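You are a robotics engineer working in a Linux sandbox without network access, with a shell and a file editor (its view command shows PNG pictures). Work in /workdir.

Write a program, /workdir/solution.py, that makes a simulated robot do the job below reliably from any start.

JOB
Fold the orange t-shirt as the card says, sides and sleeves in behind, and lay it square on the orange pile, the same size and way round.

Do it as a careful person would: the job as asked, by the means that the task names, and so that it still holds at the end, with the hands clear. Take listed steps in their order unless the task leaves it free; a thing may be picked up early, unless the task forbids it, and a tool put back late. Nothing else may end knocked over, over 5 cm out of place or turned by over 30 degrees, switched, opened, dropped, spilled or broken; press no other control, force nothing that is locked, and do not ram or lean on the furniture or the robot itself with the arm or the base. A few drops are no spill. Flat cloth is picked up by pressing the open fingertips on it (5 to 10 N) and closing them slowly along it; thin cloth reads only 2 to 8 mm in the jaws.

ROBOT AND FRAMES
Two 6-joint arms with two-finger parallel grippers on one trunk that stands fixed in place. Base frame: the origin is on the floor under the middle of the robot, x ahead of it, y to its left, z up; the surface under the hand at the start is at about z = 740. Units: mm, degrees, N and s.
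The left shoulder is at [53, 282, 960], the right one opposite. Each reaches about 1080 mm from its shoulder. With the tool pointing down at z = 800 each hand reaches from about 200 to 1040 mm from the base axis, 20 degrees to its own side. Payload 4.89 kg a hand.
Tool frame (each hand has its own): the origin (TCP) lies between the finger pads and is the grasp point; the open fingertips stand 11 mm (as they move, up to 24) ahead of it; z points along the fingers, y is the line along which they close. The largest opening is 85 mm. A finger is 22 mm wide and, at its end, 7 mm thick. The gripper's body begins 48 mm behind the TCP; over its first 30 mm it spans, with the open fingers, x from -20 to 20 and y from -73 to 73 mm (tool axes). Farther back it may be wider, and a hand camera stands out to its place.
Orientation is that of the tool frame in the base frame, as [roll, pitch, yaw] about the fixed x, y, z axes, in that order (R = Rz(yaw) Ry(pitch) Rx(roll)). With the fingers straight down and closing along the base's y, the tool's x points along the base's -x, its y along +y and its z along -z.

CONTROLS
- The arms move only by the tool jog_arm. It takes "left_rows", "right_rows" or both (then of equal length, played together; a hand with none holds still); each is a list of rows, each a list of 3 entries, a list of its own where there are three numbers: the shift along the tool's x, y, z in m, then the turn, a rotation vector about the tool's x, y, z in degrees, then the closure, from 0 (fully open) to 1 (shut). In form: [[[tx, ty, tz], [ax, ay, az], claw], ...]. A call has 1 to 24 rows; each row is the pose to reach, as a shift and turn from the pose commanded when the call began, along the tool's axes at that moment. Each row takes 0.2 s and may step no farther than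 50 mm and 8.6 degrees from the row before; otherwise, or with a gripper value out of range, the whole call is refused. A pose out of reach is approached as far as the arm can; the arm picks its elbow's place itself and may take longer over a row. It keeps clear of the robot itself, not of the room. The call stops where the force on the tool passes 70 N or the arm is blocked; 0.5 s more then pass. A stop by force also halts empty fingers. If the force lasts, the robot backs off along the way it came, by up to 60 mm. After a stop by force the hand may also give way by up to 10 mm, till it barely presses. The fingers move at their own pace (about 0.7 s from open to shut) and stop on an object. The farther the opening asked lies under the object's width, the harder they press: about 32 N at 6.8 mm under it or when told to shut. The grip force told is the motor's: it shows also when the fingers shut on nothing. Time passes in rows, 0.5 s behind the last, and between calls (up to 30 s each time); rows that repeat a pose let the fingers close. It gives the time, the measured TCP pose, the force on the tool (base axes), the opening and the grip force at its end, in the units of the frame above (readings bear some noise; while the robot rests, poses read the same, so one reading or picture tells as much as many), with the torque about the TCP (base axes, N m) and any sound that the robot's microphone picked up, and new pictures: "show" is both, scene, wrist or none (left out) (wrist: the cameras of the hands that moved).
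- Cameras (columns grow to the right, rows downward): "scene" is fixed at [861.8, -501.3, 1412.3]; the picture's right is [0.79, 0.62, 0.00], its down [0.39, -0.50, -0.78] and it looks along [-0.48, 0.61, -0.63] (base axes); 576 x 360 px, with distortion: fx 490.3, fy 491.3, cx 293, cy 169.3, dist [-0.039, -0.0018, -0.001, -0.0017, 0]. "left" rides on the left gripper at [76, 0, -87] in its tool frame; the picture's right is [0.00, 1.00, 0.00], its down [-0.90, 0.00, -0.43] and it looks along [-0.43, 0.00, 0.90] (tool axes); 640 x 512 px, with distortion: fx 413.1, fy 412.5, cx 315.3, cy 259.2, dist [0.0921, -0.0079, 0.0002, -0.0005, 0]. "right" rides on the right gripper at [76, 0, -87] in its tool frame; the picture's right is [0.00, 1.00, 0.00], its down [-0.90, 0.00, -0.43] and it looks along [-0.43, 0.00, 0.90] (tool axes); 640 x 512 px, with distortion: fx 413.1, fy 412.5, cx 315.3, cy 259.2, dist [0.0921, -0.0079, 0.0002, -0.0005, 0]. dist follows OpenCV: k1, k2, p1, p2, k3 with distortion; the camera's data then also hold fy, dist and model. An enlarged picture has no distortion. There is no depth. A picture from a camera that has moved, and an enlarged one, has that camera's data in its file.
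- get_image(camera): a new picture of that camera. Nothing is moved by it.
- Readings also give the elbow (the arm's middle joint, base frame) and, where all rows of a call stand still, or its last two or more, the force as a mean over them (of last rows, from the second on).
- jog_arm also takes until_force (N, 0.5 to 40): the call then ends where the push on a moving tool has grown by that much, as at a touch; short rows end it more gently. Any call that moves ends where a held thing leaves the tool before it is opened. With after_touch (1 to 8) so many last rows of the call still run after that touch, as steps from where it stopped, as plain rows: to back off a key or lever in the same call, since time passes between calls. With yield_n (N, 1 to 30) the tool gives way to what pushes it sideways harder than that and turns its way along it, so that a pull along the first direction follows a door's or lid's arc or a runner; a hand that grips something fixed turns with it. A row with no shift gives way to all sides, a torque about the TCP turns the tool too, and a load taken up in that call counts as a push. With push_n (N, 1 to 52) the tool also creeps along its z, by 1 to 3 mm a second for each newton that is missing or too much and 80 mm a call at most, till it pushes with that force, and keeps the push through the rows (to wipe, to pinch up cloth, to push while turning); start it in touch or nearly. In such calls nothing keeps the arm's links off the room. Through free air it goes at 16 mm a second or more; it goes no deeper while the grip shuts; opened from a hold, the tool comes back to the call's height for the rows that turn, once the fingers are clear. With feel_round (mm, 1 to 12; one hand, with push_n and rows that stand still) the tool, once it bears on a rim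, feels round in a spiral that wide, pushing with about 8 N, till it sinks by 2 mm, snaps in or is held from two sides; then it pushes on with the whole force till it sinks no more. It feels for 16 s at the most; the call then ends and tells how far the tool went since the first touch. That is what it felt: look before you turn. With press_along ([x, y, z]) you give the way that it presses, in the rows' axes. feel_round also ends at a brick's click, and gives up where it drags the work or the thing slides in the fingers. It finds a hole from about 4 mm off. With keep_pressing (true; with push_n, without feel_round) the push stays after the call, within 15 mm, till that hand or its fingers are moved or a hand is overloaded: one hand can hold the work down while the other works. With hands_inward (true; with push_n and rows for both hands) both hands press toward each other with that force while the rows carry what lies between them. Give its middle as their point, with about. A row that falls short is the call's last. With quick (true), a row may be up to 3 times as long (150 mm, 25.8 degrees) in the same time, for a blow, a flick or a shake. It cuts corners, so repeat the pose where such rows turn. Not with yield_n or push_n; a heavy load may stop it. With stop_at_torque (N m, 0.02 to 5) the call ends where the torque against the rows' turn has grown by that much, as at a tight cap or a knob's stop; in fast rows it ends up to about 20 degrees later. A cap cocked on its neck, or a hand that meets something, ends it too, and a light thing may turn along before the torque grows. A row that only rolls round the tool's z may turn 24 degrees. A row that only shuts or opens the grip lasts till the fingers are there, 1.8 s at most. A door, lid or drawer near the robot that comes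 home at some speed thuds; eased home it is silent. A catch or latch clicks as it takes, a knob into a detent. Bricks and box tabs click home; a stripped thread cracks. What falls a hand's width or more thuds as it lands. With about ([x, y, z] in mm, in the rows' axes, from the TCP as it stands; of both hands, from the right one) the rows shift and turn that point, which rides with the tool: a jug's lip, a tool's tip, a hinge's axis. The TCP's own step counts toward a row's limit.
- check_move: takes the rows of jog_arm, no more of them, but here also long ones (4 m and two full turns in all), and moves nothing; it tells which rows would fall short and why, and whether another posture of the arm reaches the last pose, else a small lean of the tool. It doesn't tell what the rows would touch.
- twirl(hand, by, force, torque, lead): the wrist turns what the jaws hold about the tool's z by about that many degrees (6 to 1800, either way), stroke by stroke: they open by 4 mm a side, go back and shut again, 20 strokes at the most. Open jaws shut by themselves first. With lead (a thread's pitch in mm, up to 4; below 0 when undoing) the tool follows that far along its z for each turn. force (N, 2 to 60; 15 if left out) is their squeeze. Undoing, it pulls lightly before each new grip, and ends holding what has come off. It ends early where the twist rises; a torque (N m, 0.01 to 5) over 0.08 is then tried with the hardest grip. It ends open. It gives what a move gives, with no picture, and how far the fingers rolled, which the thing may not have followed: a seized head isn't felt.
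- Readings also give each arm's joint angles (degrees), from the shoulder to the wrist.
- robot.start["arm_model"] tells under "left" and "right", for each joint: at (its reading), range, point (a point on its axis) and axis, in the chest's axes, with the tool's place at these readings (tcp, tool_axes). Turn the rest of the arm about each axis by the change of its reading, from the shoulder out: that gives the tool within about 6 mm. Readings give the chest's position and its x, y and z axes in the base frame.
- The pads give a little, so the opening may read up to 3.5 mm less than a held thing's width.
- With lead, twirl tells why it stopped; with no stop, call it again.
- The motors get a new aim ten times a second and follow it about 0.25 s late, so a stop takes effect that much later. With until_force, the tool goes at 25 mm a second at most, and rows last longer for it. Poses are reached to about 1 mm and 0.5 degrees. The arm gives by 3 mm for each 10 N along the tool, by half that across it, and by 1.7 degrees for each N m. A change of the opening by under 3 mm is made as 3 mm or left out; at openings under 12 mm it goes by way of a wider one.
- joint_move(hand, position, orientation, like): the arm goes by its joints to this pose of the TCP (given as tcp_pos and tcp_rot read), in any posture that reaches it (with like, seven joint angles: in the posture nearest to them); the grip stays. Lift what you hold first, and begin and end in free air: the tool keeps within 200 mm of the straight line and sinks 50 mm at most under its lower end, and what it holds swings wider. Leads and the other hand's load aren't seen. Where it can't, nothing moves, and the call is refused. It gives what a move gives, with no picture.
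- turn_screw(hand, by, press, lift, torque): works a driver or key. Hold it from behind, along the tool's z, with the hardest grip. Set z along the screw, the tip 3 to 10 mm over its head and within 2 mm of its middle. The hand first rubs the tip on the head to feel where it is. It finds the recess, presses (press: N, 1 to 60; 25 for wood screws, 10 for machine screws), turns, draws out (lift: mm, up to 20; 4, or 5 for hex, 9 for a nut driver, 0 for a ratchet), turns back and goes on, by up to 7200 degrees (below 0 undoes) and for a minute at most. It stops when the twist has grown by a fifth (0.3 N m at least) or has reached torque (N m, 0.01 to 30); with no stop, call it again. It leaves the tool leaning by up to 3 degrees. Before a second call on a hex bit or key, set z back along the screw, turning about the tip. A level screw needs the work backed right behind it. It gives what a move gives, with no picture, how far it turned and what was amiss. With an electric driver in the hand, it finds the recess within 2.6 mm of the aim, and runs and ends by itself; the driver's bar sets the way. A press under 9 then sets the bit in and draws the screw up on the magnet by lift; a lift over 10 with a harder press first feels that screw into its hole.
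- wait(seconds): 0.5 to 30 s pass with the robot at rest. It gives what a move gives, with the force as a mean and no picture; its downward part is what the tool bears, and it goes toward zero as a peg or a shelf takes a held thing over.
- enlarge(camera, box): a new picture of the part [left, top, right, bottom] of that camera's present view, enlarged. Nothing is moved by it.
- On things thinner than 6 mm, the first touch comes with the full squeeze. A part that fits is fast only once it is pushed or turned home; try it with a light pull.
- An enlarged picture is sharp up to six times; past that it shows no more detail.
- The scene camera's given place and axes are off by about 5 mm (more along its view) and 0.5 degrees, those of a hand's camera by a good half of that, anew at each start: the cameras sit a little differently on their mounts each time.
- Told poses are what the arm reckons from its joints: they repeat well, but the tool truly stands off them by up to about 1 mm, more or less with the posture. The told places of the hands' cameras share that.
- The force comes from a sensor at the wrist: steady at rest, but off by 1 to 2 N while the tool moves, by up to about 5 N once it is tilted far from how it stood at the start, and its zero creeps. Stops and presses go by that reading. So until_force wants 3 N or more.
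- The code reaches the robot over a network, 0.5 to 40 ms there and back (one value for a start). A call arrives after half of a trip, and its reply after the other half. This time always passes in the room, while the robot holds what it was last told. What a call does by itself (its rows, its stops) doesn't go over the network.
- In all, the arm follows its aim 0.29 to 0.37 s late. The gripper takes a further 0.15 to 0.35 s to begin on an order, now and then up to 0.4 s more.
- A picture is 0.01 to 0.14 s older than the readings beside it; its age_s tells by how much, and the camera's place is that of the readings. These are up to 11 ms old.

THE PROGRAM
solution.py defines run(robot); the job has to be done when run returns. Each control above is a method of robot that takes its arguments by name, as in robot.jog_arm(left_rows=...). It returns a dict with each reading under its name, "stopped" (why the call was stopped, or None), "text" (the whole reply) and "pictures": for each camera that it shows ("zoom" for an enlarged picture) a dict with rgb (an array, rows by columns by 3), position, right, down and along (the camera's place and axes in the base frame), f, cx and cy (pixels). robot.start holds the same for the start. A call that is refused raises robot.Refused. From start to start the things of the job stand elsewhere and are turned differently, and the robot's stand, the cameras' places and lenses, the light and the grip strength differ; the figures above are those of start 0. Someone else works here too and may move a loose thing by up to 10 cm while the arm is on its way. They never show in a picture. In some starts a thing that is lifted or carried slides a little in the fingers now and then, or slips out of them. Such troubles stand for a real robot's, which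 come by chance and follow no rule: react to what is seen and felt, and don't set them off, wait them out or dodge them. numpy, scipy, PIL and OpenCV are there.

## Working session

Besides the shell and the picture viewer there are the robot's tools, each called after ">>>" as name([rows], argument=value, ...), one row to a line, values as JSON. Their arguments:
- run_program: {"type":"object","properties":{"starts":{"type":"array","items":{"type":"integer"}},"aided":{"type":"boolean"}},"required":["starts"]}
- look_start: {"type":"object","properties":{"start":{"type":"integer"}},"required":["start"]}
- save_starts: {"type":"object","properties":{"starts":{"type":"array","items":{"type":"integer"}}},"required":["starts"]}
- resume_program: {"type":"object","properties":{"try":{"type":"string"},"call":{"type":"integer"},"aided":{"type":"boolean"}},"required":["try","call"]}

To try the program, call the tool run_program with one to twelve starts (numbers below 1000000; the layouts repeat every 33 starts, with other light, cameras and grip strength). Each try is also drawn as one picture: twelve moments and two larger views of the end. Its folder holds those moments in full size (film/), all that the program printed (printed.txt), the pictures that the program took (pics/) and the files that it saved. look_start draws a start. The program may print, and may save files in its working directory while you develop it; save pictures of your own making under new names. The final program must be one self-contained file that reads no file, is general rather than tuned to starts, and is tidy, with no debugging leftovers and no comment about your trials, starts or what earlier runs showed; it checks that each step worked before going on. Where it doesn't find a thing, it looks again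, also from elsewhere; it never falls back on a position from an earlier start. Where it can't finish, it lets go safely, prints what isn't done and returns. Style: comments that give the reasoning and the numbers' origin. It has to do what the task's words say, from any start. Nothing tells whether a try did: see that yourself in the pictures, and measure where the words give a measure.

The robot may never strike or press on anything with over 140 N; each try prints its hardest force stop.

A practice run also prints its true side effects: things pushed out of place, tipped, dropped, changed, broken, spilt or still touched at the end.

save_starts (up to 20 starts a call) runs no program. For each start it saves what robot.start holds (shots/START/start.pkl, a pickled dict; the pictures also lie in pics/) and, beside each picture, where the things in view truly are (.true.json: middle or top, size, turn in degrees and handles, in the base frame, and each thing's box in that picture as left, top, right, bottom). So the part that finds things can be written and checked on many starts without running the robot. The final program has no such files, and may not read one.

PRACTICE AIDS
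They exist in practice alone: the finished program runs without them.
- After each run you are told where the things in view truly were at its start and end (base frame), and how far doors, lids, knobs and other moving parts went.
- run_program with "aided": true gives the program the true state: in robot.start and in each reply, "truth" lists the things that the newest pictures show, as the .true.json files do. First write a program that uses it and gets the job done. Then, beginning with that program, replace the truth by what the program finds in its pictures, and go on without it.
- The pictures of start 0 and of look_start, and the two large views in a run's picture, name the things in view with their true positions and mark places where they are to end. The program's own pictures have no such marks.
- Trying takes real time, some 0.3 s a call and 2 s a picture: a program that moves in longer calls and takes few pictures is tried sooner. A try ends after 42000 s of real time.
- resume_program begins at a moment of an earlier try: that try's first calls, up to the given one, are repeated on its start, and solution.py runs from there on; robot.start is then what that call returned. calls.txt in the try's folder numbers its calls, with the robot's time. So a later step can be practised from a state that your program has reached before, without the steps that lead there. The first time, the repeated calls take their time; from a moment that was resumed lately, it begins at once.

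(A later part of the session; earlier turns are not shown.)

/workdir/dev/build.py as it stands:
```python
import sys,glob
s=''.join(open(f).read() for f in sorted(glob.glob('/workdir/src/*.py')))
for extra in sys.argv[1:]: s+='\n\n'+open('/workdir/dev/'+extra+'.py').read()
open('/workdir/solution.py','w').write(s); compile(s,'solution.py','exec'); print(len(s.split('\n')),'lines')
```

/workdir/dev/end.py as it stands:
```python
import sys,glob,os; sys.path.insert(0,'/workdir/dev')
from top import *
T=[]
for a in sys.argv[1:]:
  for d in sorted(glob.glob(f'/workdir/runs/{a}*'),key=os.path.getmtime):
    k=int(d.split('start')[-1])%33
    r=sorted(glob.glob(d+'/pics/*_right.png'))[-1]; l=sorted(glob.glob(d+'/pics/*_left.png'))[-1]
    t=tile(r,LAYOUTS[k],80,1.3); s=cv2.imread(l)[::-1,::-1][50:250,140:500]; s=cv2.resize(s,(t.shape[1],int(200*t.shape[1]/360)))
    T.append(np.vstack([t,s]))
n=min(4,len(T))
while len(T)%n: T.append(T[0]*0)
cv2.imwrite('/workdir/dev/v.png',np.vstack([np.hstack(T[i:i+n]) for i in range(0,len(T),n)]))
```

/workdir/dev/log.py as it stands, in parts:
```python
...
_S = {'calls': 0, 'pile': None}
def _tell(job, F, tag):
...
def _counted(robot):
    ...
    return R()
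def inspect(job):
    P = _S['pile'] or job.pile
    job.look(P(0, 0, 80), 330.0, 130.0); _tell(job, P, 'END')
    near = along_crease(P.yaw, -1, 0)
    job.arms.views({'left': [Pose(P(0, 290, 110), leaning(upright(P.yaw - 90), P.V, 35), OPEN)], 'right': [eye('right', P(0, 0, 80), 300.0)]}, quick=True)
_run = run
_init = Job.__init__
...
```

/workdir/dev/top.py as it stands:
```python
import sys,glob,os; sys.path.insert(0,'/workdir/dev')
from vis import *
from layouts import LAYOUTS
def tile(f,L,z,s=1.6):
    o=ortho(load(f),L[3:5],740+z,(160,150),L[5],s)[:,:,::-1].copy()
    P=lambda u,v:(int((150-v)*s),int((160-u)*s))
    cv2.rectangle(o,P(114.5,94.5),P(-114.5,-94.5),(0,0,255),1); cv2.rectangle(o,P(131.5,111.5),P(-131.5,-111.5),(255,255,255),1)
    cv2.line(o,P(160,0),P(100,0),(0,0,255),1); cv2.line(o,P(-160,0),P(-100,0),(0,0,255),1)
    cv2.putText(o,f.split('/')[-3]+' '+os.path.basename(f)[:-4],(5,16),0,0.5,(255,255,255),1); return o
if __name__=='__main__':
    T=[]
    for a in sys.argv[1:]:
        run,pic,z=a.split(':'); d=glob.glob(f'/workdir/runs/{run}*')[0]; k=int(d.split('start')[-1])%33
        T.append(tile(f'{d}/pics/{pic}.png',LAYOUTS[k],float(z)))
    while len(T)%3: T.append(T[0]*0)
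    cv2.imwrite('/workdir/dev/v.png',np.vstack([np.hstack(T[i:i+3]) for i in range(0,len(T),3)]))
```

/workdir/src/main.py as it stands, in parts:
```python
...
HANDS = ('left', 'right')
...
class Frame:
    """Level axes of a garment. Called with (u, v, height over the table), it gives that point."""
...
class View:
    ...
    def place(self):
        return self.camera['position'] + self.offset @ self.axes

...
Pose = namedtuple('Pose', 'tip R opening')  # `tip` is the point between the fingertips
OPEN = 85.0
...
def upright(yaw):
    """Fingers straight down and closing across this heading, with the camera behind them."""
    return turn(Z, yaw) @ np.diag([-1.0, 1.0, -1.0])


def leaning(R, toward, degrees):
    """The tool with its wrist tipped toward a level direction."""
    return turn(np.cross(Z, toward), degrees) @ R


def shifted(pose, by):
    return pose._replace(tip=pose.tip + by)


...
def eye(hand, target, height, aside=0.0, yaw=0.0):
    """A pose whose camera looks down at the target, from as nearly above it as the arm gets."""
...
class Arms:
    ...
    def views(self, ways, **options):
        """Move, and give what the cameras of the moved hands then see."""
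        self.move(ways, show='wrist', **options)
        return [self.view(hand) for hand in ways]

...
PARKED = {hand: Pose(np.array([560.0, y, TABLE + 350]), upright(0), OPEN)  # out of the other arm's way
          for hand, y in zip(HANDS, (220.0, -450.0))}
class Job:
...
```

>>> run_program(starts=[41,50,38,39,55,73,52,56], aided=true)

```text
start 41: the program ran to its end; ended at 128 s after 45 calls; force stops 0; side effects: none; picture: runs/039_start41/film.png
truly, at the start (base frame, mm): orange t-shirt middle [603.0, 50.0, 742.0], its own corners (two of the hem, then the upper outer ends) [[434.0, -180.0, 742.0], [331.0, 136.0, 742.0], [634.0, 325.0, 743.0], [790.0, -154.0, 743.0]], the middle of its top edge [796.0, 113.0, 742.0], 100% lying open; folded orange t-shirt middle [611.0, -407.0, 792.0], turned -118.0 degrees; folded orange t-shirt middle [616.0, -401.0, 771.0], turned -117.0 degrees; folded orange t-shirt middle [608.0, -404.0, 750.0], turned -119.0 degrees
truly, at the end (base frame, mm): orange t-shirt middle [605.0, -400.0, 815.0], its own corners (two of the hem, then the upper outer ends) [[701.0, -414.0, 811.0], [662.0, -459.0, 815.0], [680.0, -380.0, 824.0], [619.0, -467.0, 813.0]], the middle of its top edge [714.0, -445.0, 804.0], 28% lying open; folded orange t-shirt middle [611.0, -407.0, 792.0], turned -118.0 degrees; folded orange t-shirt middle [616.0, -401.0, 771.0], turned -117.0 degrees; folded orange t-shirt middle [608.0, -404.0, 750.0], turned -119.0 degrees
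.7 -18.9] 18.5 t 43.2 call 17 edges  [4,3,2,2,2] [2,1,3,5,5] [-2,-2,-3,-4,-4]
      seen truth own [[13, -7, 11], [9, 22, 11], [353, -58, 10], [352, 62, 15]] neck [430, -7, 2] corners [[425, -89, 3], [426, 85, 5], [4, 76, 13], [0, -76, 13]] top 29.0
      mismatch 0.00 refit [  0.6 -10.8  -4.3]
   pinched t 51.9 call 20 l: w 6.5 g 4.3 F [-2.4, -1.1, 7.9] r: w 3.0 g 30.6 F [-2.2, -0.8, 7.0]
   holds t 56.8 call 21 l: w 4.2 g 30.9 F [0.2, -0.6, 0.6] r: w 3.0 g 30.7 F [-1.4, 0.3, -0.2]
      mismatch 0.00 refit 
      mismatch 0.64 refit 
SEEN folded packet [591.7  51.5] 18.9 t 61.4 call 23 edges  [2,2,3,2,0] [2,1,1,3,8] [-5,-3,-2,-2,0]
      seen truth own [[196, -2, 3], [195, 23, 5], [132, -58, 8], [133, 62, 10]] neck [208, -7, 2] corners [[203, -89, 3], [205, 85, 4], [-1, 79, 25], [9, -87, 23]] top 34.0
   packet [594.3  52.4] 18.9 length 215.2
      packet truth own [[193, -2, 3], [192, 23, 5], [129, -58, 8], [131, 62, 10]] neck [205, -7, 2] corners [[201, -89, 3], [202, 85, 4], [-4, 79, 25], [6, -87, 23]] top 34.0
      mismatch 0.00 refit [1.4 0.4 1.9]
   pinched t 72.8 call 27 l: w 6.5 g 14.8 F [-3.7, 0.6, 5.7] r: w 84.7 g 0.1 F [-0.4, 0.1, -0.1]
   holds t 88.7 call 30 l: w 4.2 g 30.8 F [1.2, 0.0, 0.9] r: w 84.7 g 0.2 F [-0.5, 0.1, 0.1]
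      mismatch 0.00 refit 
SEEN folded packet [684.7   5.1] 166.2 t 93.1 call 32 edges  [1,1,2,1,1] [1,1,1,0,1] [-1,1,5,4,2]
      seen truth own [[202, -1, 4], [197, 26, 5], [139, -57, 7], [138, 64, 11]] neck [216, -4, 2] corners [[11, -79, 12], [212, -87, 5], [209, 88, 4], [2, 80, 19]] top 35.0
   packet [687.4   4.5] 166.2 length 229.4
      packet truth own [[204, -1, 4], [200, 26, 5], [142, -57, 7], [141, 64, 11]] neck [219, -4, 2] corners [[14, -79, 12], [214, -87, 5], [212, 88, 4], [4, 80, 19]] top 35.0
      print True [ 611.1 -404.2  -27.5] err [-1.2  2.5  0.5]
      mismatch 0.02 refit [4.5 2.1 3.1]
   pinched t 104.4 call 36 l: w 7.2 g 21.1 F [2.3, -1.7, 9.7] r: w 8.0 g 20.4 F [3.0, -0.7, 9.4]
      print True [ 615.7 -401.1  -27. ] err [1.4 7.4 1. ]
      print False None 
   holds t 118.7 call 41 l: w 6.1 g 17.8 F [-2.1, 0.8, 1.4] r: w 6.8 g 15.1 F [1.5, -1.6, 2.2]
      print True [ 626.8 -403.3  -26.3] err [12.2 10.6  1.7]
The shirt is folded; it lies 2 mm along and 8 mm across from the middle of the pile, turned by 1 degrees.
      END truth own [[83, 36, 71], [69, -22, 75], [48, 56, 84], [35, -49, 73]] neck [109, 15, 64] corners [[97, 104, 63], [-109, 83, 83], [-105, -79, 91], [105, -86, 70]] top 93.0

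start 50: the program ran to its end; ended at 119 s after 48 calls; force stops 0; side effects: none; picture: runs/039_start50/film.png
truly, at the start (base frame, mm): orange t-shirt middle [608.0, -47.0, 742.0], its own corners (two of the hem, then the upper outer ends) [[372.0, -208.0, 742.0], [381.0, 125.0, 742.0], [730.0, 202.0, 743.0], [716.0, -303.0, 743.0]], the middle of its top edge [811.0, -53.0, 742.0], 100% lying open; folded orange t-shirt middle [531.0, -477.0, 792.0], turned -70.0 degrees; folded orange t-shirt middle [535.0, -473.0, 771.0], turned -69.0 degrees; folded orange t-shirt middle [532.0, -479.0, 750.0], turned -71.0 degrees
truly, at the end (base frame, mm): orange t-shirt middle [515.0, -481.0, 814.0], its own corners (two of the hem, then the upper outer ends) [[594.0, -435.0, 808.0], [602.0, -472.0, 810.0], [536.0, -417.0, 828.0], [575.0, -527.0, 814.0]], the middle of its top edge [622.0, -434.0, 804.0], 28% lying open; folded orange t-shirt middle [531.0, -477.0, 792.0], turned -70.0 degrees; folded orange t-shirt middle [535.0, -473.0, 771.0], turned -69.0 degrees; folded orange t-shirt middle [532.0, -479.0, 750.0], turned -71.0 degrees
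wn [[204, -1, 4], [202, 13, 6], [136, -58, 8], [133, 70, 10]] neck [213, -5, 2] corners [[7, 83, 11], [12, -82, 29], [212, -86, 7], [205, 87, 4]] top 36.0
      print True [ 527.8 -476.3   20.5] err [-2.8  1.8  0.5]
      mismatch 0.02 refit [3.5 5.1 2.3]
   pinched t 96.0 call 35 l: w 6.8 g 27.9 F [3.6, 0.2, 9.2] r: w 7.5 g 27.5 F [2.6, 0.6, 9.0]
      print True [ 530.  -471.4   21.4] err [1.  5.6 1.4]
      print False [ 527.7 -482.8    0. ] err [ -5.1  -4.3 -20. ]
   !! left hand would fall short: row 5 (row 5: the arm would meet the other arm; short by 36.0 mm and 2.0 degrees; no clear posture reaches the last pose from here; it does with the tool turned by [-3.0, 14.0, -6.0] degrees about the base axes)
   !! right hand would fall short: row 5, 7, 8, 9, 10 (row 5: the arm would meet the other arm; short by 22.0 mm and 1.0 degrees; another posture of the arm reaches the last pose)
   !! left hand would fall short: row 5 (row 5: the arm would meet the other arm; short by 11.0 mm and 0.0 degrees; no clear posture reaches the last pose from here; it does with the tool turned by [-3.0, 13.0, -6.0] degrees about the base axes)
   !! right hand would fall short: row 5 (row 5: the arm would meet the other arm; short by 11.0 mm and 0.0 degrees; another posture of the arm reaches the last pose)
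   !! left hand would fall short: row 6 (row 6: the arm would meet the other arm; short by 50.0 mm and 7.0 degrees; no clear posture reaches the last pose from here; it does with the tool turned by [-3.0, 13.0, -6.0] degrees about the base axes)
   !! right hand would fall short: row 6 (row 6: the arm would meet the other arm; short by 29.0 mm and 4.0 degrees; another posture of the arm reaches the last pose)
   !! left hand would fall short: row 7, 8 (row 7: the arm would meet the other arm; short by 32.0 mm and 2.0 degrees; another posture of the arm reaches the last pose)
   !! right hand would fall short: row 7, 8 (row 7: the arm would meet the other arm; short by 12.0 mm and 1.0 degrees; another posture of the arm reaches the last pose)
   holds t 109.4 call 44 l: w 6.4 g 24.5 F [2.7, 0.8, 3.1] r: w 6.8 g 25.4 F [1.7, 1.0, 1.7]
      print True [ 531.6 -467.6   20.3] err [3.8 8.7 0.3]
The shirt is folded; it lies -4 mm along and 7 mm across from the middle of the pile, turned by -0 degrees.
      END truth own [[74, 18, 68], [68, -20, 70], [25, 55, 88], [24, -62, 74]] neck [100, 9, 64] corners [[99, -82, 73], [96, 91, 67], [-116, 88, 79], [-113, -85, 70]] top 93.0

start 38: the program ran to its end; ended at 122 s after 44 calls; force stops 0; side effects: none; picture: runs/039_start38/film.png
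truly, at the start (base frame, mm): orange t-shirt middle [520.0, -61.0, 742.0], its own corners (two of the hem, then the upper outer ends) [[283.0, -219.0, 742.0], [295.0, 114.0, 742.0], [644.0, 187.0, 743.0], [626.0, -318.0, 743.0]], the middle of its top edge [723.0, -69.0, 742.0], 100% lying open; folded orange t-shirt middle [521.0, -560.0, 792.0], turned -115.0 degrees; folded orange t-shirt middle [526.0, -555.0, 771.0], turned -114.0 degrees; folded orange t-shirt middle [518.0, -557.0, 750.0], turned -117.0 degrees
truly, at the end (base frame, mm): orange t-shirt middle [510.0, -555.0, 820.0], its own corners (two of the hem, then the upper outer ends) [[591.0, -560.0, 804.0], [556.0, -603.0, 810.0], [584.0, -546.0, 825.0], [555.0, -617.0, 812.0]], the middle of its top edge [613.0, -605.0, 804.0], 28% lying open; folded orange t-shirt middle [521.0, -560.0, 792.0], turned -115.0 degrees; folded orange t-shirt middle [526.0, -555.0, 771.0], turned -114.0 degrees; folded orange t-shirt middle [518.0, -557.0, 750.0], turned -117.0 degrees
 sides folded [286.5 -51.6] -1.4 t 43.3 call 17 edges  [2,1,0,2,2] [2,0,1,2,2] [-2,-2,-2,-3,-2]
      seen truth own [[8, 5, 20], [11, 21, 14], [355, -59, 9], [354, 63, 15]] neck [432, -6, 2] corners [[427, 86, 5], [2, 77, 12], [-1, -72, 5], [423, -92, 11]] top 23.0
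      mismatch 0.00 refit [ 1.  -1.5 -0.4]
   pinched t 51.6 call 20 l: w 3.2 g 31.7 F [-2.1, 0.0, 6.7] r: w 6.5 g 4.3 F [-1.8, 1.5, 6.5]
   holds t 56.3 call 21 l: w 3.2 g 30.8 F [0.1, 0.0, -0.5] r: w 3.6 g 32.6 F [0.1, -1.4, 0.8]
      mismatch 0.00 refit 
      mismatch 0.40 refit 
SEEN folded packet [508.8 -58.8] -0.7 t 60.7 call 23 edges  [3,1,2,2,1] [2,1,1,1,4] [-4,-1,-1,-2,-2]
      seen truth own [[203, 2, 5], [178, 39, 9], [133, -58, 7], [134, 66, 9]] neck [209, -5, 2] corners [[204, -88, 2], [204, 86, 4], [0, 80, 14], [6, -85, 17]] top 35.0
   packet [510.8 -58.9] -0.7 length 215.0
      packet truth own [[201, 2, 5], [176, 39, 9], [131, -58, 7], [132, 66, 9]] neck [207, -5, 2] corners [[202, -88, 2], [202, 86, 4], [-2, 80, 14], [4, -85, 17]] top 35.0
      mismatch 0.00 refit [-0.4  2.5  1.2]
   pinched t 71.2 call 27 l: w 6.8 g 16.6 F [-2.7, 0.3, 5.8] r: w 85.3 g 0.1 F [0.5, 0.4, 0.0]
   holds t 80.8 call 29 l: w 4.3 g 31.5 F [0.3, 1.4, 1.1] r: w 85.3 g 0.0 F [0.5, -0.2, 0.1]
      mismatch 0.00 refit 
SEEN folded packet [691.1 -26.8] 170.1 t 85.2 call 31 edges  [0,0,1,1,2] [1,1,0,0,0] [-1,0,3,2,1]
      seen truth own [[203, 3, 4], [182, 40, 9], [139, -60, 7], [140, 66, 9]] neck [215, -5, 2] corners [[7, -81, 13], [212, -87, 4], [207, 87, 4], [7, 79, 9]] top 35.0
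   packet [691.9 -27. ] 170.1 length 226.6
      packet truth own [[203, 3, 4], [183, 40, 9], [140, -60, 7], [141, 66, 9]] neck [216, -5, 2] corners [[8, -81, 13], [213, -87, 4], [208, 87, 4], [7, 79, 9]] top 35.0
      print True [ 519.9 -559.1  -24.9] err [-1.3  0.4  0.1]
      mismatch 0.02 refit [3.1 1.5 0.3]
   pinched t 96.4 call 35 l: w 6.5 g 22.5 F [3.6, -0.3, 8.4] r: w 7.9 g 22.5 F [4.0, -0.5, 9.0]
      print True [ 525.1 -553.7  -24.3] err [1.1 7.5 0.7]
      print False None 
   holds t 112.3 call 40 l: w 5.0 g 31.7 F [0.9, -0.8, 1.9] r: w 6.8 g 20.0 F [0.8, 0.8, 2.9]
      print True [ 534.9 -564.2  -28.6] err [14.4  2.1 -3.6]
The shirt is folded; it lies 5 mm along and 2 mm across from the middle of the pile, turned by -4 degrees.
      END truth own [[63, 30, 64], [50, -24, 70], [51, 39, 85], [55, -37, 72]] neck [102, -2, 64] corners [[102, 89, 68], [-102, 82, 80], [-111, -79, 83], [89, -103, 66]] top 107.0

start 39: the program ran to its end; ended at 117 s after 44 calls; force stops 0; side effects: none; picture: runs/039_start39/film.png
truly, at the start (base frame, mm): orange t-shirt middle [621.0, -25.0, 742.0], its own corners (two of the hem, then the upper outer ends) [[400.0, -205.0, 742.0], [380.0, 128.0, 742.0], [721.0, 234.0, 743.0], [751.0, -270.0, 743.0]], the middle of its top edge [824.0, -13.0, 742.0], 100% lying open; folded orange t-shirt middle [703.0, -498.0, 792.0], turned -63.0 degrees; folded orange t-shirt middle [705.0, -496.0, 771.0], turned -62.0 degrees; folded orange t-shirt middle [703.0, -504.0, 750.0], turned -65.0 degrees
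truly, at the end (base frame, mm): orange t-shirt middle [692.0, -502.0, 816.0], its own corners (two of the hem, then the upper outer ends) [[742.0, -426.0, 806.0], [793.0, -502.0, 807.0], [723.0, -432.0, 822.0], [766.0, -521.0, 814.0]], the middle of its top edge [798.0, -449.0, 804.0], 28% lying open; folded orange t-shirt middle [703.0, -498.0, 792.0], turned -63.0 degrees; folded orange t-shirt middle [705.0, -496.0, 771.0], turned -62.0 degrees; folded orange t-shirt middle [703.0, -504.0, 750.0], turned -65.0 degrees
  [8,3,0,0,-2] [-1,0,1,3,3] [-1,-2,-2,-3,-4]
      seen truth own [[14, 3, 9], [14, 23, 15], [352, -64, 11], [354, 65, 18]] neck [433, -3, 2] corners [[428, -85, 4], [427, 86, 10], [6, 85, 6], [1, -76, 11]] top 23.0
      mismatch 0.00 refit [ 3.1 -4.3 -3.4]
   pinched t 50.0 call 20 l: w 3.2 g 39.1 F [-3.0, 0.8, 8.3] r: w 3.2 g 38.4 F [-1.1, 1.6, 6.3]
   holds t 54.8 call 21 l: w 3.2 g 38.3 F [1.1, -1.3, 1.3] r: w 3.2 g 38.6 F [-0.6, 1.1, 0.1]
      mismatch 0.00 refit 
      mismatch 0.39 refit 
SEEN folded packet [607.  -23.5] 1.9 t 59.1 call 23 edges  [2,2,0,-2,-1] [0,-1,1,2,5] [-3,-3,-2,-2,-1]
      seen truth own [[200, 4, 5], [196, 38, 7], [134, -64, 9], [135, 67, 14]] neck [213, -2, 2] corners [[210, -84, 2], [207, 88, 9], [0, 81, 11], [5, -85, 11]] top 38.0
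   packet [609.5 -23.4] 1.9 length 216.5
      packet truth own [[198, 4, 5], [194, 38, 7], [131, -64, 9], [133, 67, 14]] neck [211, -2, 2] corners [[208, -84, 2], [205, 88, 9], [-3, 81, 11], [3, -85, 11]] top 38.0
      mismatch 0.00 refit [1.3 2.6 2.6]
   pinched t 69.4 call 27 l: w 6.1 g 26.2 F [-3.5, -0.9, 6.3] r: w 85.1 g 0.0 F [0.2, 0.8, 0.2]
   holds t 78.4 call 29 l: w 3.8 g 38.6 F [1.2, -0.2, 2.7] r: w 85.1 g 0.0 F [0.9, 0.6, -0.4]
      mismatch 0.00 refit 
SEEN folded packet [712.9  32.7] 192.6 t 82.5 call 31 edges  [1,1,0,-2,-3] [-1,0,0,0,0] [-2,0,6,4,1]
      seen truth own [[197, 3, 4], [196, 37, 6], [136, -66, 9], [136, 66, 15]] neck [214, -1, 2] corners [[2, 79, 8], [5, -80, 6], [213, -84, 4], [204, 89, 7]] top 37.0
   packet [714.6  33. ] 192.6 length 228.3
      packet truth own [[199, 3, 4], [197, 37, 6], [138, -66, 9], [138, 66, 15]] neck [216, -1, 2] corners [[4, 79, 8], [6, -80, 6], [215, -84, 4], [206, 89, 7]] top 37.0
      print True [ 699.9 -497.6   26.7] err [-2.6  1.8 -0.3]
      mismatch 0.02 refit [-0.2 -0.8  0.8]
   pinched t 93.4 call 35 l: w 6.7 g 22.0 F [2.5, -0.3, 9.9] r: w 7.0 g 26.7 F [2.7, 1.6, 7.9]
      print True [ 700.8 -493.9   27.5] err [-0.1  4.7  0.5]
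      print False [ 693.  -500.2    0. ] err [ -9.9   2.6 -27. ]
   holds t 107.7 call 40 l: w 6.1 g 18.8 F [-2.4, 1.0, 0.5] r: w 6.7 g 24.1 F [1.1, 0.7, 0.1]
      print True [ 709.3 -493.1   23.6] err [ 7.9  1.5 -3.4]
The shirt is folded; it lies -1 mm along and 0 mm across from the middle of the pile, turned by -3 degrees.
      END truth own [[67, 46, 66], [78, -44, 67], [48, 50, 82], [46, -49, 74]] neck [107, 1, 64] corners [[92, -100, 68], [103, 92, 70], [-107, 83, 71], [-111, -76, 77]] top 98.0

start 55: the program ran to its end; ended at 123 s after 45 calls; force stops 0; side effects: none; picture: runs/039_start55/film.png
truly, at the start (base frame, mm): orange t-shirt middle [647.0, -50.0, 742.0], its own corners (two of the hem, then the upper outer ends) [[413.0, -213.0, 742.0], [418.0, 120.0, 742.0], [766.0, 200.0, 743.0], [758.0, -304.0, 743.0]], the middle of its top edge [850.0, -53.0, 742.0], 100% lying open; folded orange t-shirt middle [653.0, -503.0, 792.0], turned -64.0 degrees; folded orange t-shirt middle [656.0, -501.0, 771.0], turned -63.0 degrees; folded orange t-shirt middle [654.0, -508.0, 750.0], turned -66.0 degrees
truly, at the end (base frame, mm): orange t-shirt middle [646.0, -507.0, 816.0], its own corners (two of the hem, then the upper outer ends) [[715.0, -449.0, 807.0], [735.0, -501.0, 807.0], [676.0, -437.0, 830.0], [717.0, -531.0, 819.0]], the middle of its top edge [754.0, -464.0, 804.0], 28% lying open; folded orange t-shirt middle [653.0, -503.0, 792.0], turned -64.0 degrees; folded orange t-shirt middle [656.0, -501.0, 771.0], turned -63.0 degrees; folded orange t-shirt middle [654.0, -508.0, 750.0], turned -66.0 degrees
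2,0,1,0] [0,0,2,3,2] [-2,-2,-3,-3,-3]
      seen truth own [[13, 2, 19], [12, 15, 14], [350, -56, 14], [357, 61, 14]] neck [432, -3, 2] corners [[427, 88, 8], [4, 79, 11], [1, -73, 13], [424, -89, 11]] top 30.0
      mismatch 0.00 refit [ 0.1 -2.8 -1.6]
   pinched t 54.9 call 21 l: w 7.2 g 3.0 F [-3.4, 0.2, 7.5] r: w 3.5 g 22.8 F [-2.0, 0.0, 7.8]
   holds t 59.9 call 22 l: w 3.5 g 24.7 F [0.3, 0.2, 0.5] r: w 3.2 g 21.9 F [0.1, -0.3, 0.0]
      mismatch 0.00 refit 
      mismatch 0.39 refit 
SEEN folded packet [629.2 -44.4] -2.5 t 64.3 call 24 edges  [2,2,1,1,0] [0,1,0,1,4] [-4,-3,-2,-2,-1]
      seen truth own [[201, -3, 4], [201, 12, 4], [133, -58, 11], [137, 63, 13]] neck [213, -1, 2] corners [[206, 90, 7], [1, 82, 9], [8, -84, 13], [206, -91, 9]] top 34.0
   packet [631.2 -44.5] -2.5 length 218.4
      packet truth own [[199, -3, 4], [199, 12, 4], [131, -58, 11], [135, 63, 13]] neck [211, -1, 2] corners [[204, 90, 7], [-1, 82, 9], [6, -84, 13], [204, -91, 9]] top 34.0
      mismatch 0.00 refit [3.5 0.4 0.8]
   pinched t 74.8 call 28 l: w 7.5 g 16.5 F [-4.7, -0.6, 6.7] r: w 85.3 g 0.1 F [0.1, 0.1, 0.2]
   holds t 84.5 call 30 l: w 5.2 g 24.8 F [1.0, 1.0, 0.6] r: w 85.3 g 0.1 F [0.3, 0.0, -0.1]
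      mismatch 0.00 refit 
SEEN folded packet [748.3  33.5] 190.6 t 88.7 call 32 edges  [1,1,0,0,0] [0,1,0,0,1] [-1,0,4,4,2]
      seen truth own [[198, -4, 3], [199, 13, 4], [134, -58, 11], [139, 61, 12]] neck [215, -1, 2] corners [[2, 80, 5], [6, -81, 9], [208, -89, 11], [205, 90, 5]] top 33.0
   packet [750.5  34. ] 190.6 length 228.7
      packet truth own [[200, -4, 3], [201, 13, 4], [136, -58, 11], [141, 61, 12]] neck [217, -1, 2] corners [[4, 80, 5], [8, -81, 9], [211, -89, 11], [208, 90, 5]] top 33.0
      print True [ 649.9 -500.7   26.1] err [-1.8  3.5  0.1]
      mismatch 0.02 refit [ 3.  -1.7  1.1]
   pinched t 100.0 call 36 l: w 7.5 g 15.2 F [2.9, -0.5, 10.3] r: w 8.1 g 23.9 F [2.7, 1.7, 8.5]
      print True [ 651.  -497.7   26.5] err [0.5 5.6 0.5]
      print False [ 652.2 -515.3    0. ] err [ -6.1 -10.7 -26. ]
   holds t 113.9 call 41 l: w 6.4 g 12.9 F [-2.3, -2.4, -1.4] r: w 7.2 g 22.7 F [-0.3, -0.3, 0.9]
      print True [ 665.5 -499.4   20.5] err [12.8 -2.2 -5.5]
The shirt is folded; it lies 4 mm along and -5 mm across from the middle of the pile, turned by -6 degrees.
      END truth own [[79, 21, 67], [75, -34, 67], [50, 49, 90], [45, -53, 79]] neck [108, -9, 64] corners [[96, -100, 69], [101, 91, 63], [-100, 88, 83], [-109, -76, 90]] top 98.0

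start 73: the program ran to its end; ended at 119 s after 45 calls; force stops 0; side effects: none; picture: runs/039_start73/film.png
truly, at the start (base frame, mm): orange t-shirt middle [619.0, -32.0, 742.0], its own corners (two of the hem, then the upper outer ends) [[346.0, -114.0, 742.0], [454.0, 201.0, 742.0], [810.0, 169.0, 743.0], [645.0, -308.0, 743.0]], the middle of its top edge [811.0, -98.0, 742.0], 100% lying open; folded orange t-shirt middle [613.0, -468.0, 792.0], turned -66.0 degrees; folded orange t-shirt middle [616.0, -466.0, 771.0], turned -65.0 degrees; folded orange t-shirt middle [614.0, -472.0, 750.0], turned -68.0 degrees
truly, at the end (base frame, mm): orange t-shirt middle [604.0, -472.0, 815.0], its own corners (two of the hem, then the upper outer ends) [[677.0, -416.0, 806.0], [685.0, -458.0, 811.0], [637.0, -416.0, 818.0], [681.0, -500.0, 817.0]], the middle of its top edge [710.0, -420.0, 804.0], 29% lying open; folded orange t-shirt middle [613.0, -468.0, 792.0], turned -66.0 degrees; folded orange t-shirt middle [616.0, -466.0, 771.0], turned -65.0 degrees; folded orange t-shirt middle [614.0, -472.0, 750.0], turned -68.0 degrees
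, [0, -73, 8], [427, -92, 9]] top 23.0
      mismatch 0.00 refit [ 1.2 -2.8 -0.7]
   pinched t 52.9 call 20 l: w 5.1 g 5.0 F [-2.0, 0.6, 5.6] r: w 4.9 g 4.6 F [-1.9, 0.8, 7.2]
   holds t 57.6 call 21 l: w 3.2 g 38.4 F [0.5, -0.2, 0.7] r: w 3.2 g 38.7 F [-0.6, -0.6, -0.2]
      mismatch 0.01 refit 
      mismatch 0.64 refit 
SEEN folded packet [607.8  -4.3] -20.2 t 62.1 call 23 edges  [4,3,4,4,3] [2,2,2,3,5] [-4,-1,0,0,-1]
      seen truth own [[203, 0, 4], [174, 37, 8], [136, -45, 11], [129, 70, 14]] neck [210, -12, 2] corners [[201, 89, 4], [7, 84, 26], [8, -80, 30], [206, -92, 8]] top 35.0
   packet [608.7  -4.6] -20.2 length 216.2
      packet truth own [[202, 0, 4], [173, 37, 8], [135, -45, 11], [128, 70, 14]] neck [209, -12, 2] corners [[200, 89, 4], [6, 84, 26], [7, -80, 30], [205, -92, 8]] top 35.0
      mismatch 0.00 refit [2.  0.6 2. ]
   pinched t 72.0 call 27 l: w 6.5 g 23.6 F [-2.3, 1.5, 7.7] r: w 85.3 g 0.0 F [-0.1, 0.0, 0.1]
   holds t 81.8 call 29 l: w 4.9 g 38.9 F [1.1, 0.9, 1.0] r: w 85.3 g 0.2 F [0.1, 0.0, 0.0]
      mismatch 0.01 refit 
SEEN folded packet [682.8  41. ] 190.4 t 85.9 call 31 edges  [0,0,2,3,4] [0,2,1,1,1] [1,0,2,0,0]
      seen truth own [[202, 3, 4], [178, 40, 9], [142, -45, 11], [134, 70, 14]] neck [216, -10, 2] corners [[7, 81, 22], [8, -74, 27], [212, -90, 9], [204, 92, 5]] top 34.0
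   packet [683.2  41.1] 190.4 length 229.1
      packet truth own [[202, 3, 4], [178, 40, 9], [142, -45, 11], [134, 70, 14]] neck [217, -10, 2] corners [[7, 81, 22], [8, -74, 27], [213, -90, 9], [204, 92, 5]] top 34.0
      print True [ 609.4 -466.9   24.3] err [-2.8  2.5  0.3]
      mismatch 0.02 refit [ 3.  -3.  -2.1]
   pinched t 97.0 call 35 l: w 6.8 g 24.7 F [4.0, 0.2, 8.6] r: w 7.6 g 27.9 F [2.1, 0.0, 8.6]
      print True [ 612.2 -461.9   24.8] err [1.8 5.9 0.8]
      print False [ 611.9 -476.6    0. ] err [ -4.5  -7.4 -24. ]
   !! left hand would fall short: row 9, 10, 11, 12 (row 9: the arm would meet the other arm; short by 7.0 mm and 2.0 degrees; another posture of the arm reaches the last pose)
   holds t 110.3 call 41 l: w 5.9 g 21.5 F [0.0, -0.6, 0.3] r: w 6.8 g 24.8 F [-1.3, -0.1, 0.9]
      print True [ 618.5 -456.5   20.8] err [ 9.7  8.2 -3.2]
The shirt is folded; it lies 2 mm along and 6 mm across from the middle of the pile, turned by -3 degrees.
      END truth own [[80, 21, 66], [70, -20, 71], [43, 38, 78], [49, -57, 77]] neck [108, 4, 64] corners [[95, -97, 70], [106, 96, 71], [-102, 85, 79], [-112, -82, 88]] top 94.0

start 52: the program ran to its end; ended at 117 s after 44 calls; force stops 0; side effects: none; picture: runs/039_start52/film.png
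truly, at the start (base frame, mm): orange t-shirt middle [650.0, -61.0, 742.0], its own corners (two of the hem, then the upper outer ends) [[461.0, -274.0, 742.0], [387.0, 51.0, 742.0], [707.0, 211.0, 743.0], [817.0, -282.0, 743.0]], the middle of its top edge [848.0, -16.0, 742.0], 100% lying open; folded orange t-shirt middle [547.0, -443.0, 792.0], turned -113.0 degrees; folded orange t-shirt middle [552.0, -440.0, 771.0], turned -111.0 degrees; folded orange t-shirt middle [544.0, -442.0, 750.0], turned -114.0 degrees
truly, at the end (base frame, mm): orange t-shirt middle [539.0, -438.0, 814.0], its own corners (two of the hem, then the upper outer ends) [[634.0, -451.0, 807.0], [605.0, -514.0, 807.0], [612.0, -420.0, 818.0], [580.0, -509.0, 814.0]], the middle of its top edge [647.0, -479.0, 804.0], 28% lying open; folded orange t-shirt middle [547.0, -443.0, 792.0], turned -113.0 degrees; folded orange t-shirt middle [552.0, -440.0, 771.0], turned -111.0 degrees; folded orange t-shirt middle [544.0, -442.0, 750.0], turned -114.0 degrees
 -99.5] 11.7 t 41.5 call 17 edges  [4,2,1,2,2] [2,0,2,4,5] [-1,-2,-2,-3,-3]
      seen truth own [[11, 2, 12], [14, 21, 11], [353, -53, 16], [356, 65, 15]] neck [432, -5, 2] corners [[429, -87, 3], [427, 87, 5], [3, 79, 7], [1, -74, 6]] top 21.0
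      mismatch 0.02 refit [ 2.8  0.5 -0.9]
   pinched t 49.7 call 20 l: w 4.0 g 27.5 F [0.3, -1.2, 7.1] r: w 3.3 g 27.9 F [-2.5, -0.2, 7.2]
   holds t 54.6 call 21 l: w 4.0 g 27.5 F [0.3, -1.5, -0.5] r: w 3.3 g 28.5 F [-1.1, 0.7, 0.1]
      mismatch 0.00 refit 
      mismatch 0.39 refit 
SEEN folded packet [628.2 -55.2] 11.5 t 58.8 call 23 edges  [2,2,2,2,1] [2,2,1,2,4] [-3,-3,-2,-2,-1]
      seen truth own [[201, 3, 7], [199, 16, 6], [135, -55, 13], [138, 67, 12]] neck [213, -4, 2] corners [[210, -86, 3], [207, 88, 3], [4, 79, 21], [3, -75, 13]] top 35.0
   packet [629.9 -54.8] 11.5 length 219.2
      packet truth own [[200, 3, 7], [197, 16, 6], [133, -55, 13], [136, 67, 12]] neck [211, -4, 2] corners [[208, -86, 3], [206, 88, 3], [2, 79, 21], [1, -75, 13]] top 35.0
      mismatch 0.00 refit [ 0.6 -0.6 -0.2]
   pinched t 69.5 call 27 l: w 6.3 g 18.1 F [-1.5, -1.0, 7.4] r: w 85.1 g 0.1 F [0.6, 0.7, 0.4]
   holds t 78.6 call 29 l: w 4.3 g 28.2 F [-0.2, -0.2, 0.5] r: w 85.1 g 0.0 F [-0.8, -0.2, 0.2]
      mismatch 0.00 refit 
SEEN folded packet [729.4 -29.6] 168.7 t 82.8 call 31 edges  [0,0,0,0,2] [1,1,1,-1,-2] [-1,0,2,2,2]
      seen truth own [[201, 2, 6], [198, 14, 4], [138, -57, 12], [137, 65, 12]] neck [215, -5, 2] corners [[6, -72, 11], [214, -86, 4], [204, 87, 3], [3, 75, 18]] top 35.0
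   packet [730.6 -29.8] 168.7 length 227.5
      packet truth own [[202, 2, 6], [200, 14, 4], [139, -57, 12], [139, 65, 12]] neck [217, -5, 2] corners [[7, -72, 11], [216, -86, 4], [206, 87, 3], [4, 75, 18]] top 35.0
      print True [ 546.5 -443.5  -22. ] err [-0.2 -0.7  1. ]
      mismatch 0.02 refit [ 1.2 -1.8  1. ]
   pinched t 93.6 call 35 l: w 8.9 g 19.6 F [3.7, -1.7, 8.7] r: w 7.3 g 19.4 F [1.9, 0.2, 10.1]
      print True [ 549.9 -437.7  -22. ] err [0.6 6.  1. ]
      print False None 
   holds t 107.5 call 40 l: w 7.6 g 16.4 F [0.9, -1.6, -1.3] r: w 6.9 g 18.6 F [0.7, -0.2, 1.8]
      print True [ 557.2 -442.3  -23.8] err [ 9.1  4.6 -0.8]
The shirt is folded; it lies -2 mm along and 5 mm across from the middle of the pile, turned by -2 degrees.
      END truth own [[83, 27, 67], [81, -43, 67], [51, 47, 78], [56, -48, 74]] neck [106, 6, 64] corners [[93, 107, 60], [-116, 70, 71], [-111, -79, 86], [94, -95, 73]] top 93.0

start 56: the program ran to its end; ended at 118 s after 44 calls; force stops 0; side effects: none; picture: runs/039_start56/film.png
truly, at the start (base frame, mm): orange t-shirt middle [657.0, 54.0, 742.0], its own corners (two of the hem, then the upper outer ends) [[385.0, -31.0, 742.0], [489.0, 285.0, 742.0], [845.0, 257.0, 743.0], [687.0, -222.0, 743.0]], the middle of its top edge [849.0, -10.0, 742.0], 100% lying open; folded orange t-shirt middle [530.0, -362.0, 792.0], turned -86.0 degrees; folded orange t-shirt middle [538.0, -353.0, 771.0], turned -85.0 degrees
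truly, at the end (base frame, mm): orange t-shirt middle [518.0, -360.0, 814.0], its own corners (two of the hem, then the upper outer ends) [[610.0, -328.0, 808.0], [601.0, -379.0, 812.0], [565.0, -309.0, 816.0], [571.0, -410.0, 818.0]], the middle of its top edge [634.0, -348.0, 804.0], 28% lying open; folded orange t-shirt middle [530.0, -362.0, 792.0], turned -86.0 degrees; folded orange t-shirt middle [538.0, -353.0, 771.0], turned -85.0 degrees; folded orange t-shirt middle [533.0, -361.0, 750.0], turned -88.0 degrees
dges  [3,3,3,3,3] [3,1,3,5,6] [-2,-2,-2,-2,-2]
      seen truth own [[8, -1, 10], [12, 9, 17], [345, -55, 12], [355, 62, 13]] neck [432, -7, 2] corners [[426, 86, 5], [2, 78, 6], [1, -79, 13], [422, -94, 10]] top 24.0
      mismatch 0.00 refit [ 1.7  1.7 -0.1]
   pinched t 51.6 call 20 l: w 3.2 g 33.2 F [-1.3, 1.0, 6.4] r: w 6.5 g 4.7 F [-2.2, 0.1, 7.4]
   holds t 56.2 call 21 l: w 3.2 g 34.4 F [-1.4, -0.2, 0.9] r: w 3.6 g 33.4 F [0.0, 1.2, 0.4]
      mismatch 0.00 refit 
      mismatch 0.53 refit 
SEEN folded packet [645.8  62.2] -18.0 t 60.8 call 23 edges  [4,4,3,3,2] [3,2,2,3,6] [-4,-2,-2,-2,-2]
      seen truth own [[200, -1, 4], [188, 25, 6], [126, -55, 11], [137, 62, 9]] neck [211, -5, 2] corners [[206, 86, 4], [1, 79, 11], [7, -86, 24], [203, -93, 9]] top 33.0
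   packet [648.   61.5] -18.0 length 216.5
      packet truth own [[198, -1, 4], [185, 25, 6], [124, -55, 11], [134, 62, 9]] neck [209, -5, 2] corners [[203, 86, 4], [-1, 79, 11], [5, -86, 24], [201, -93, 9]] top 33.0
      mismatch 0.00 refit [ 1.8 -2.   1.7]
   pinched t 71.4 call 27 l: w 5.3 g 33.2 F [-1.0, -1.0, 5.5] r: w 84.8 g 0.1 F [0.0, 0.2, 0.0]
   holds t 81.3 call 29 l: w 4.1 g 33.9 F [-0.5, 1.5, 0.9] r: w 84.8 g 0.0 F [0.5, 0.3, 0.0]
      mismatch 0.00 refit 
SEEN folded packet [721.3  21.3] 185.6 t 86.4 call 31 edges  [2,2,3,3,3] [1,2,2,2,4] [0,2,4,2,0]
      seen truth own [[202, 0, 4], [191, 27, 6], [132, -54, 11], [140, 64, 10]] neck [216, -2, 2] corners [[7, 78, 10], [8, -83, 22], [209, -89, 12], [207, 90, 5]] top 33.0
   packet [722.5  21.4] 185.6 length 229.2
      packet truth own [[203, 0, 4], [192, 27, 6], [133, -54, 11], [141, 64, 10]] neck [217, -2, 2] corners [[8, 78, 10], [10, -83, 22], [210, -89, 12], [208, 90, 5]] top 33.0
      print True [ 528.2 -360.1    4.3] err [-1.6  2.   0.3]
      mismatch 0.01 refit [0.4 5.5 5.1]
   pinched t 97.1 call 35 l: w 7.1 g 25.5 F [3.5, -0.4, 9.8] r: w 8.0 g 21.6 F [2.9, 3.2, 9.2]
      print True [ 531.1 -356.     4.8] err [1.5 5.9 0.8]
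      print False [ 530.2 -345.1    0. ] err [ 1.4 16.8 -4. ]
   holds t 109.6 call 40 l: w 6.8 g 23.9 F [2.0, -2.6, 1.7] r: w 6.8 g 17.8 F [2.3, 1.1, 2.5]
      print True [ 536.  -357.2    3.5] err [ 6.4  4.4 -0.5]
The shirt is folded; it lies -3 mm along and 2 mm across from the middle of the pile, turned by -1 degrees.
      END truth own [[82, 28, 68], [70, -22, 72], [39, 50, 76], [38, -51, 78]] neck [105, 7, 64] corners [[97, -94, 69], [96, 99, 69], [-111, 85, 84], [-114, -77, 71]] top 91.0
```

```bash
cd /workdir && python3 dev/end.py 039
```

```text
(no output)
```

View /workdir/dev/v.png

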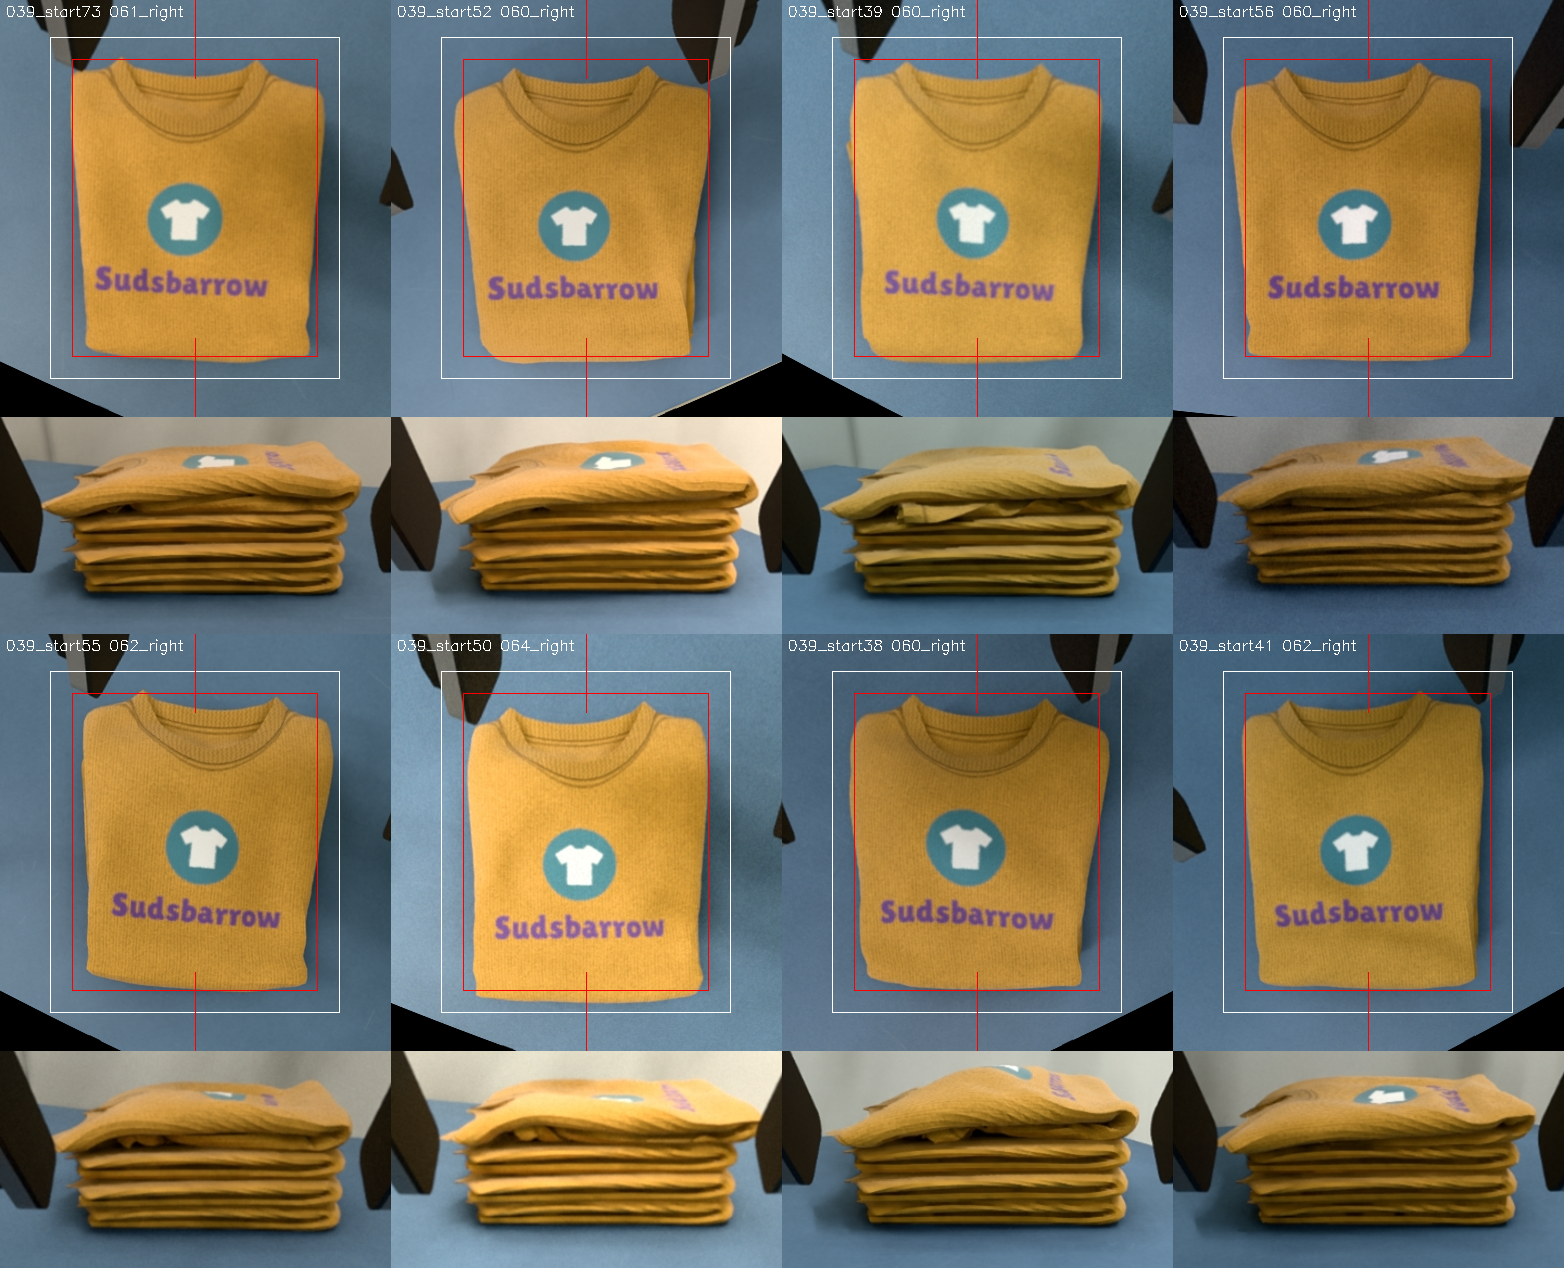

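```bash
cd /workdir && cat runs/039_start38/pics/060_right.true.json 2>/dev/null | head -c 2500; ls runs/039_start38 runs/039_start38/pics | tail -20; echo; cat shots/0/pics/000_right.true.json | head -c 3000
```

```text
044_left.json
044_left.png
044_right.json
044_right.png
050_left.json
050_left.png
050_right.json
050_right.png
057_left.json
057_left.png
057_right.json
057_right.png
058_left.json
058_left.png
058_right.json
058_right.png
060_left.json
060_left.png
060_right.json
060_right.png

{"time_s": 0.0, "things": [{"name": "orange t-shirt", "centre": [658.0, 19.0, 742.0], "corners": [[817.0, 246.0, 743.0], [461.0, 225.0, 742.0], [400.0, -103.0, 742.0], [725.0, -250.0, 743.0]], "top_z": 748.0, "own_corners": [[400.0, -103.0, 742.0], [461.0, 225.0, 742.0], [817.0, 246.0, 743.0], [725.0, -250.0, 743.0]], "lies_open": 1.0, "neck": [857.0, -18.0, 742.0], "box": [387, -12, 654, 459]}, {"name": "folded orange t-shirt", "centre": [675.0, -403.0, 792.0], "size": [189.0, 229.0, 21.0], "yaw": -92.0, "tilt": 0, "foot_top_z": [782.0, 802.0], "box": [93, 192, 330, 426]}, {"name": "folded orange t-shirt", "centre": [681.0, -399.0, 771.0], "size": [189.0, 229.0, 21.0], "yaw": -91.0, "tilt": 0, "foot_top_z": [758.0, 783.0], "box": [121, 186, 335, 396]}, {"name": "folded orange t-shirt", "centre": [675.0, -407.0, 750.0], "size": [189.0, 229.0, 21.0], "yaw": -94.0, "tilt": 0, "foot_top_z": [738.0, 762.0], "box": [122, 171, 329, 201]}]}
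```

```bash
cd /workdir && python3 - <<'E'
s=open('dev/log.py').read()
a=s.index("def inspect(job):"); b=s.index("_run = run")
s=s[:a]+'''def stereo(job, P, tag):
    import pickle
    base = eye('right', P(0, 0, 80), 280.0); pics = []
    for dx, dy in ((0, 0), (-70, 0), (0, 70), (-10, -70), (50, 10)):
        v = job.arms.views({'right': [shifted(base, dx * X + dy * Y)], 'left': [PARKED['left']]}, quick=True)[0]
        pics.append(dict(v.camera, position=v.place()))
    pickle.dump(dict(pics=pics, frame=(*P.origin[:2], P.yaw)), open(f'stereo_{tag}.pkl', 'wb'))
def inspect(job):
    P = _S['pile'] or job.pile
    stereo(job, P, 'z'); _tell(job, P, 'END')
    job.arms.views({'left': [Pose(P(0, 290, 110), leaning(upright(P.yaw - 90), P.V, 35), OPEN)], 'right': [eye('right', P(0, 0, 80), 300.0)]}, quick=True)
'''+s[b:]
open('dev/log.py','w').write(s)
E
cat > dev/r.py <<'E'
RESUME = {}
E
cat > dev/onlyinspect.py <<'E'
def run(robot):
    job = Job(_counted(robot)); job.arms.camera_offset = dict(zip(HANDS, np.array(OFFS, float))); job.pile = Frame(PILE[:2], PILE[2]); _S['pile'] = job.pile
    inspect(job)
E
grep offsets runs/039_start*/printed.txt; tail -4 runs/039_start55/calls.txt; python3 dev/build.py log
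```

```text
runs/039_start38/printed.txt:   offsets [[2.2, 1.3, 5.3], [-1.9, -3.3, 1.4]]
runs/039_start39/printed.txt:   offsets [[-0.1, 3.3, -3.0], [-1.1, -0.6, -0.7]]
runs/039_start41/printed.txt:   offsets [[2.2, -0.0, 2.4], [4.0, -0.4, -0.4]]
runs/039_start50/printed.txt:   offsets [[2.8, -1.3, -0.5], [3.9, -0.8, 1.4]]
runs/039_start52/printed.txt:   offsets [[3.2, -0.0, 1.6], [-2.5, 1.4, -1.0]]
runs/039_start55/printed.txt:   offsets [[0.7, 2.8, -4.1], [3.7, -4.8, 0.7]]
runs/039_start56/printed.txt:   offsets [[0.4, -6.0, -3.7], [-4.6, -1.0, 1.4]]
runs/039_start73/printed.txt:   offsets [[1.6, 2.1, 4.8], [0.9, -3.0, 3.8]]
42 116.2 s jog_arm
43 118.9 s jog_arm
44 121.3 s jog_arm
45 123.2 s jog_arm
969 lines
```

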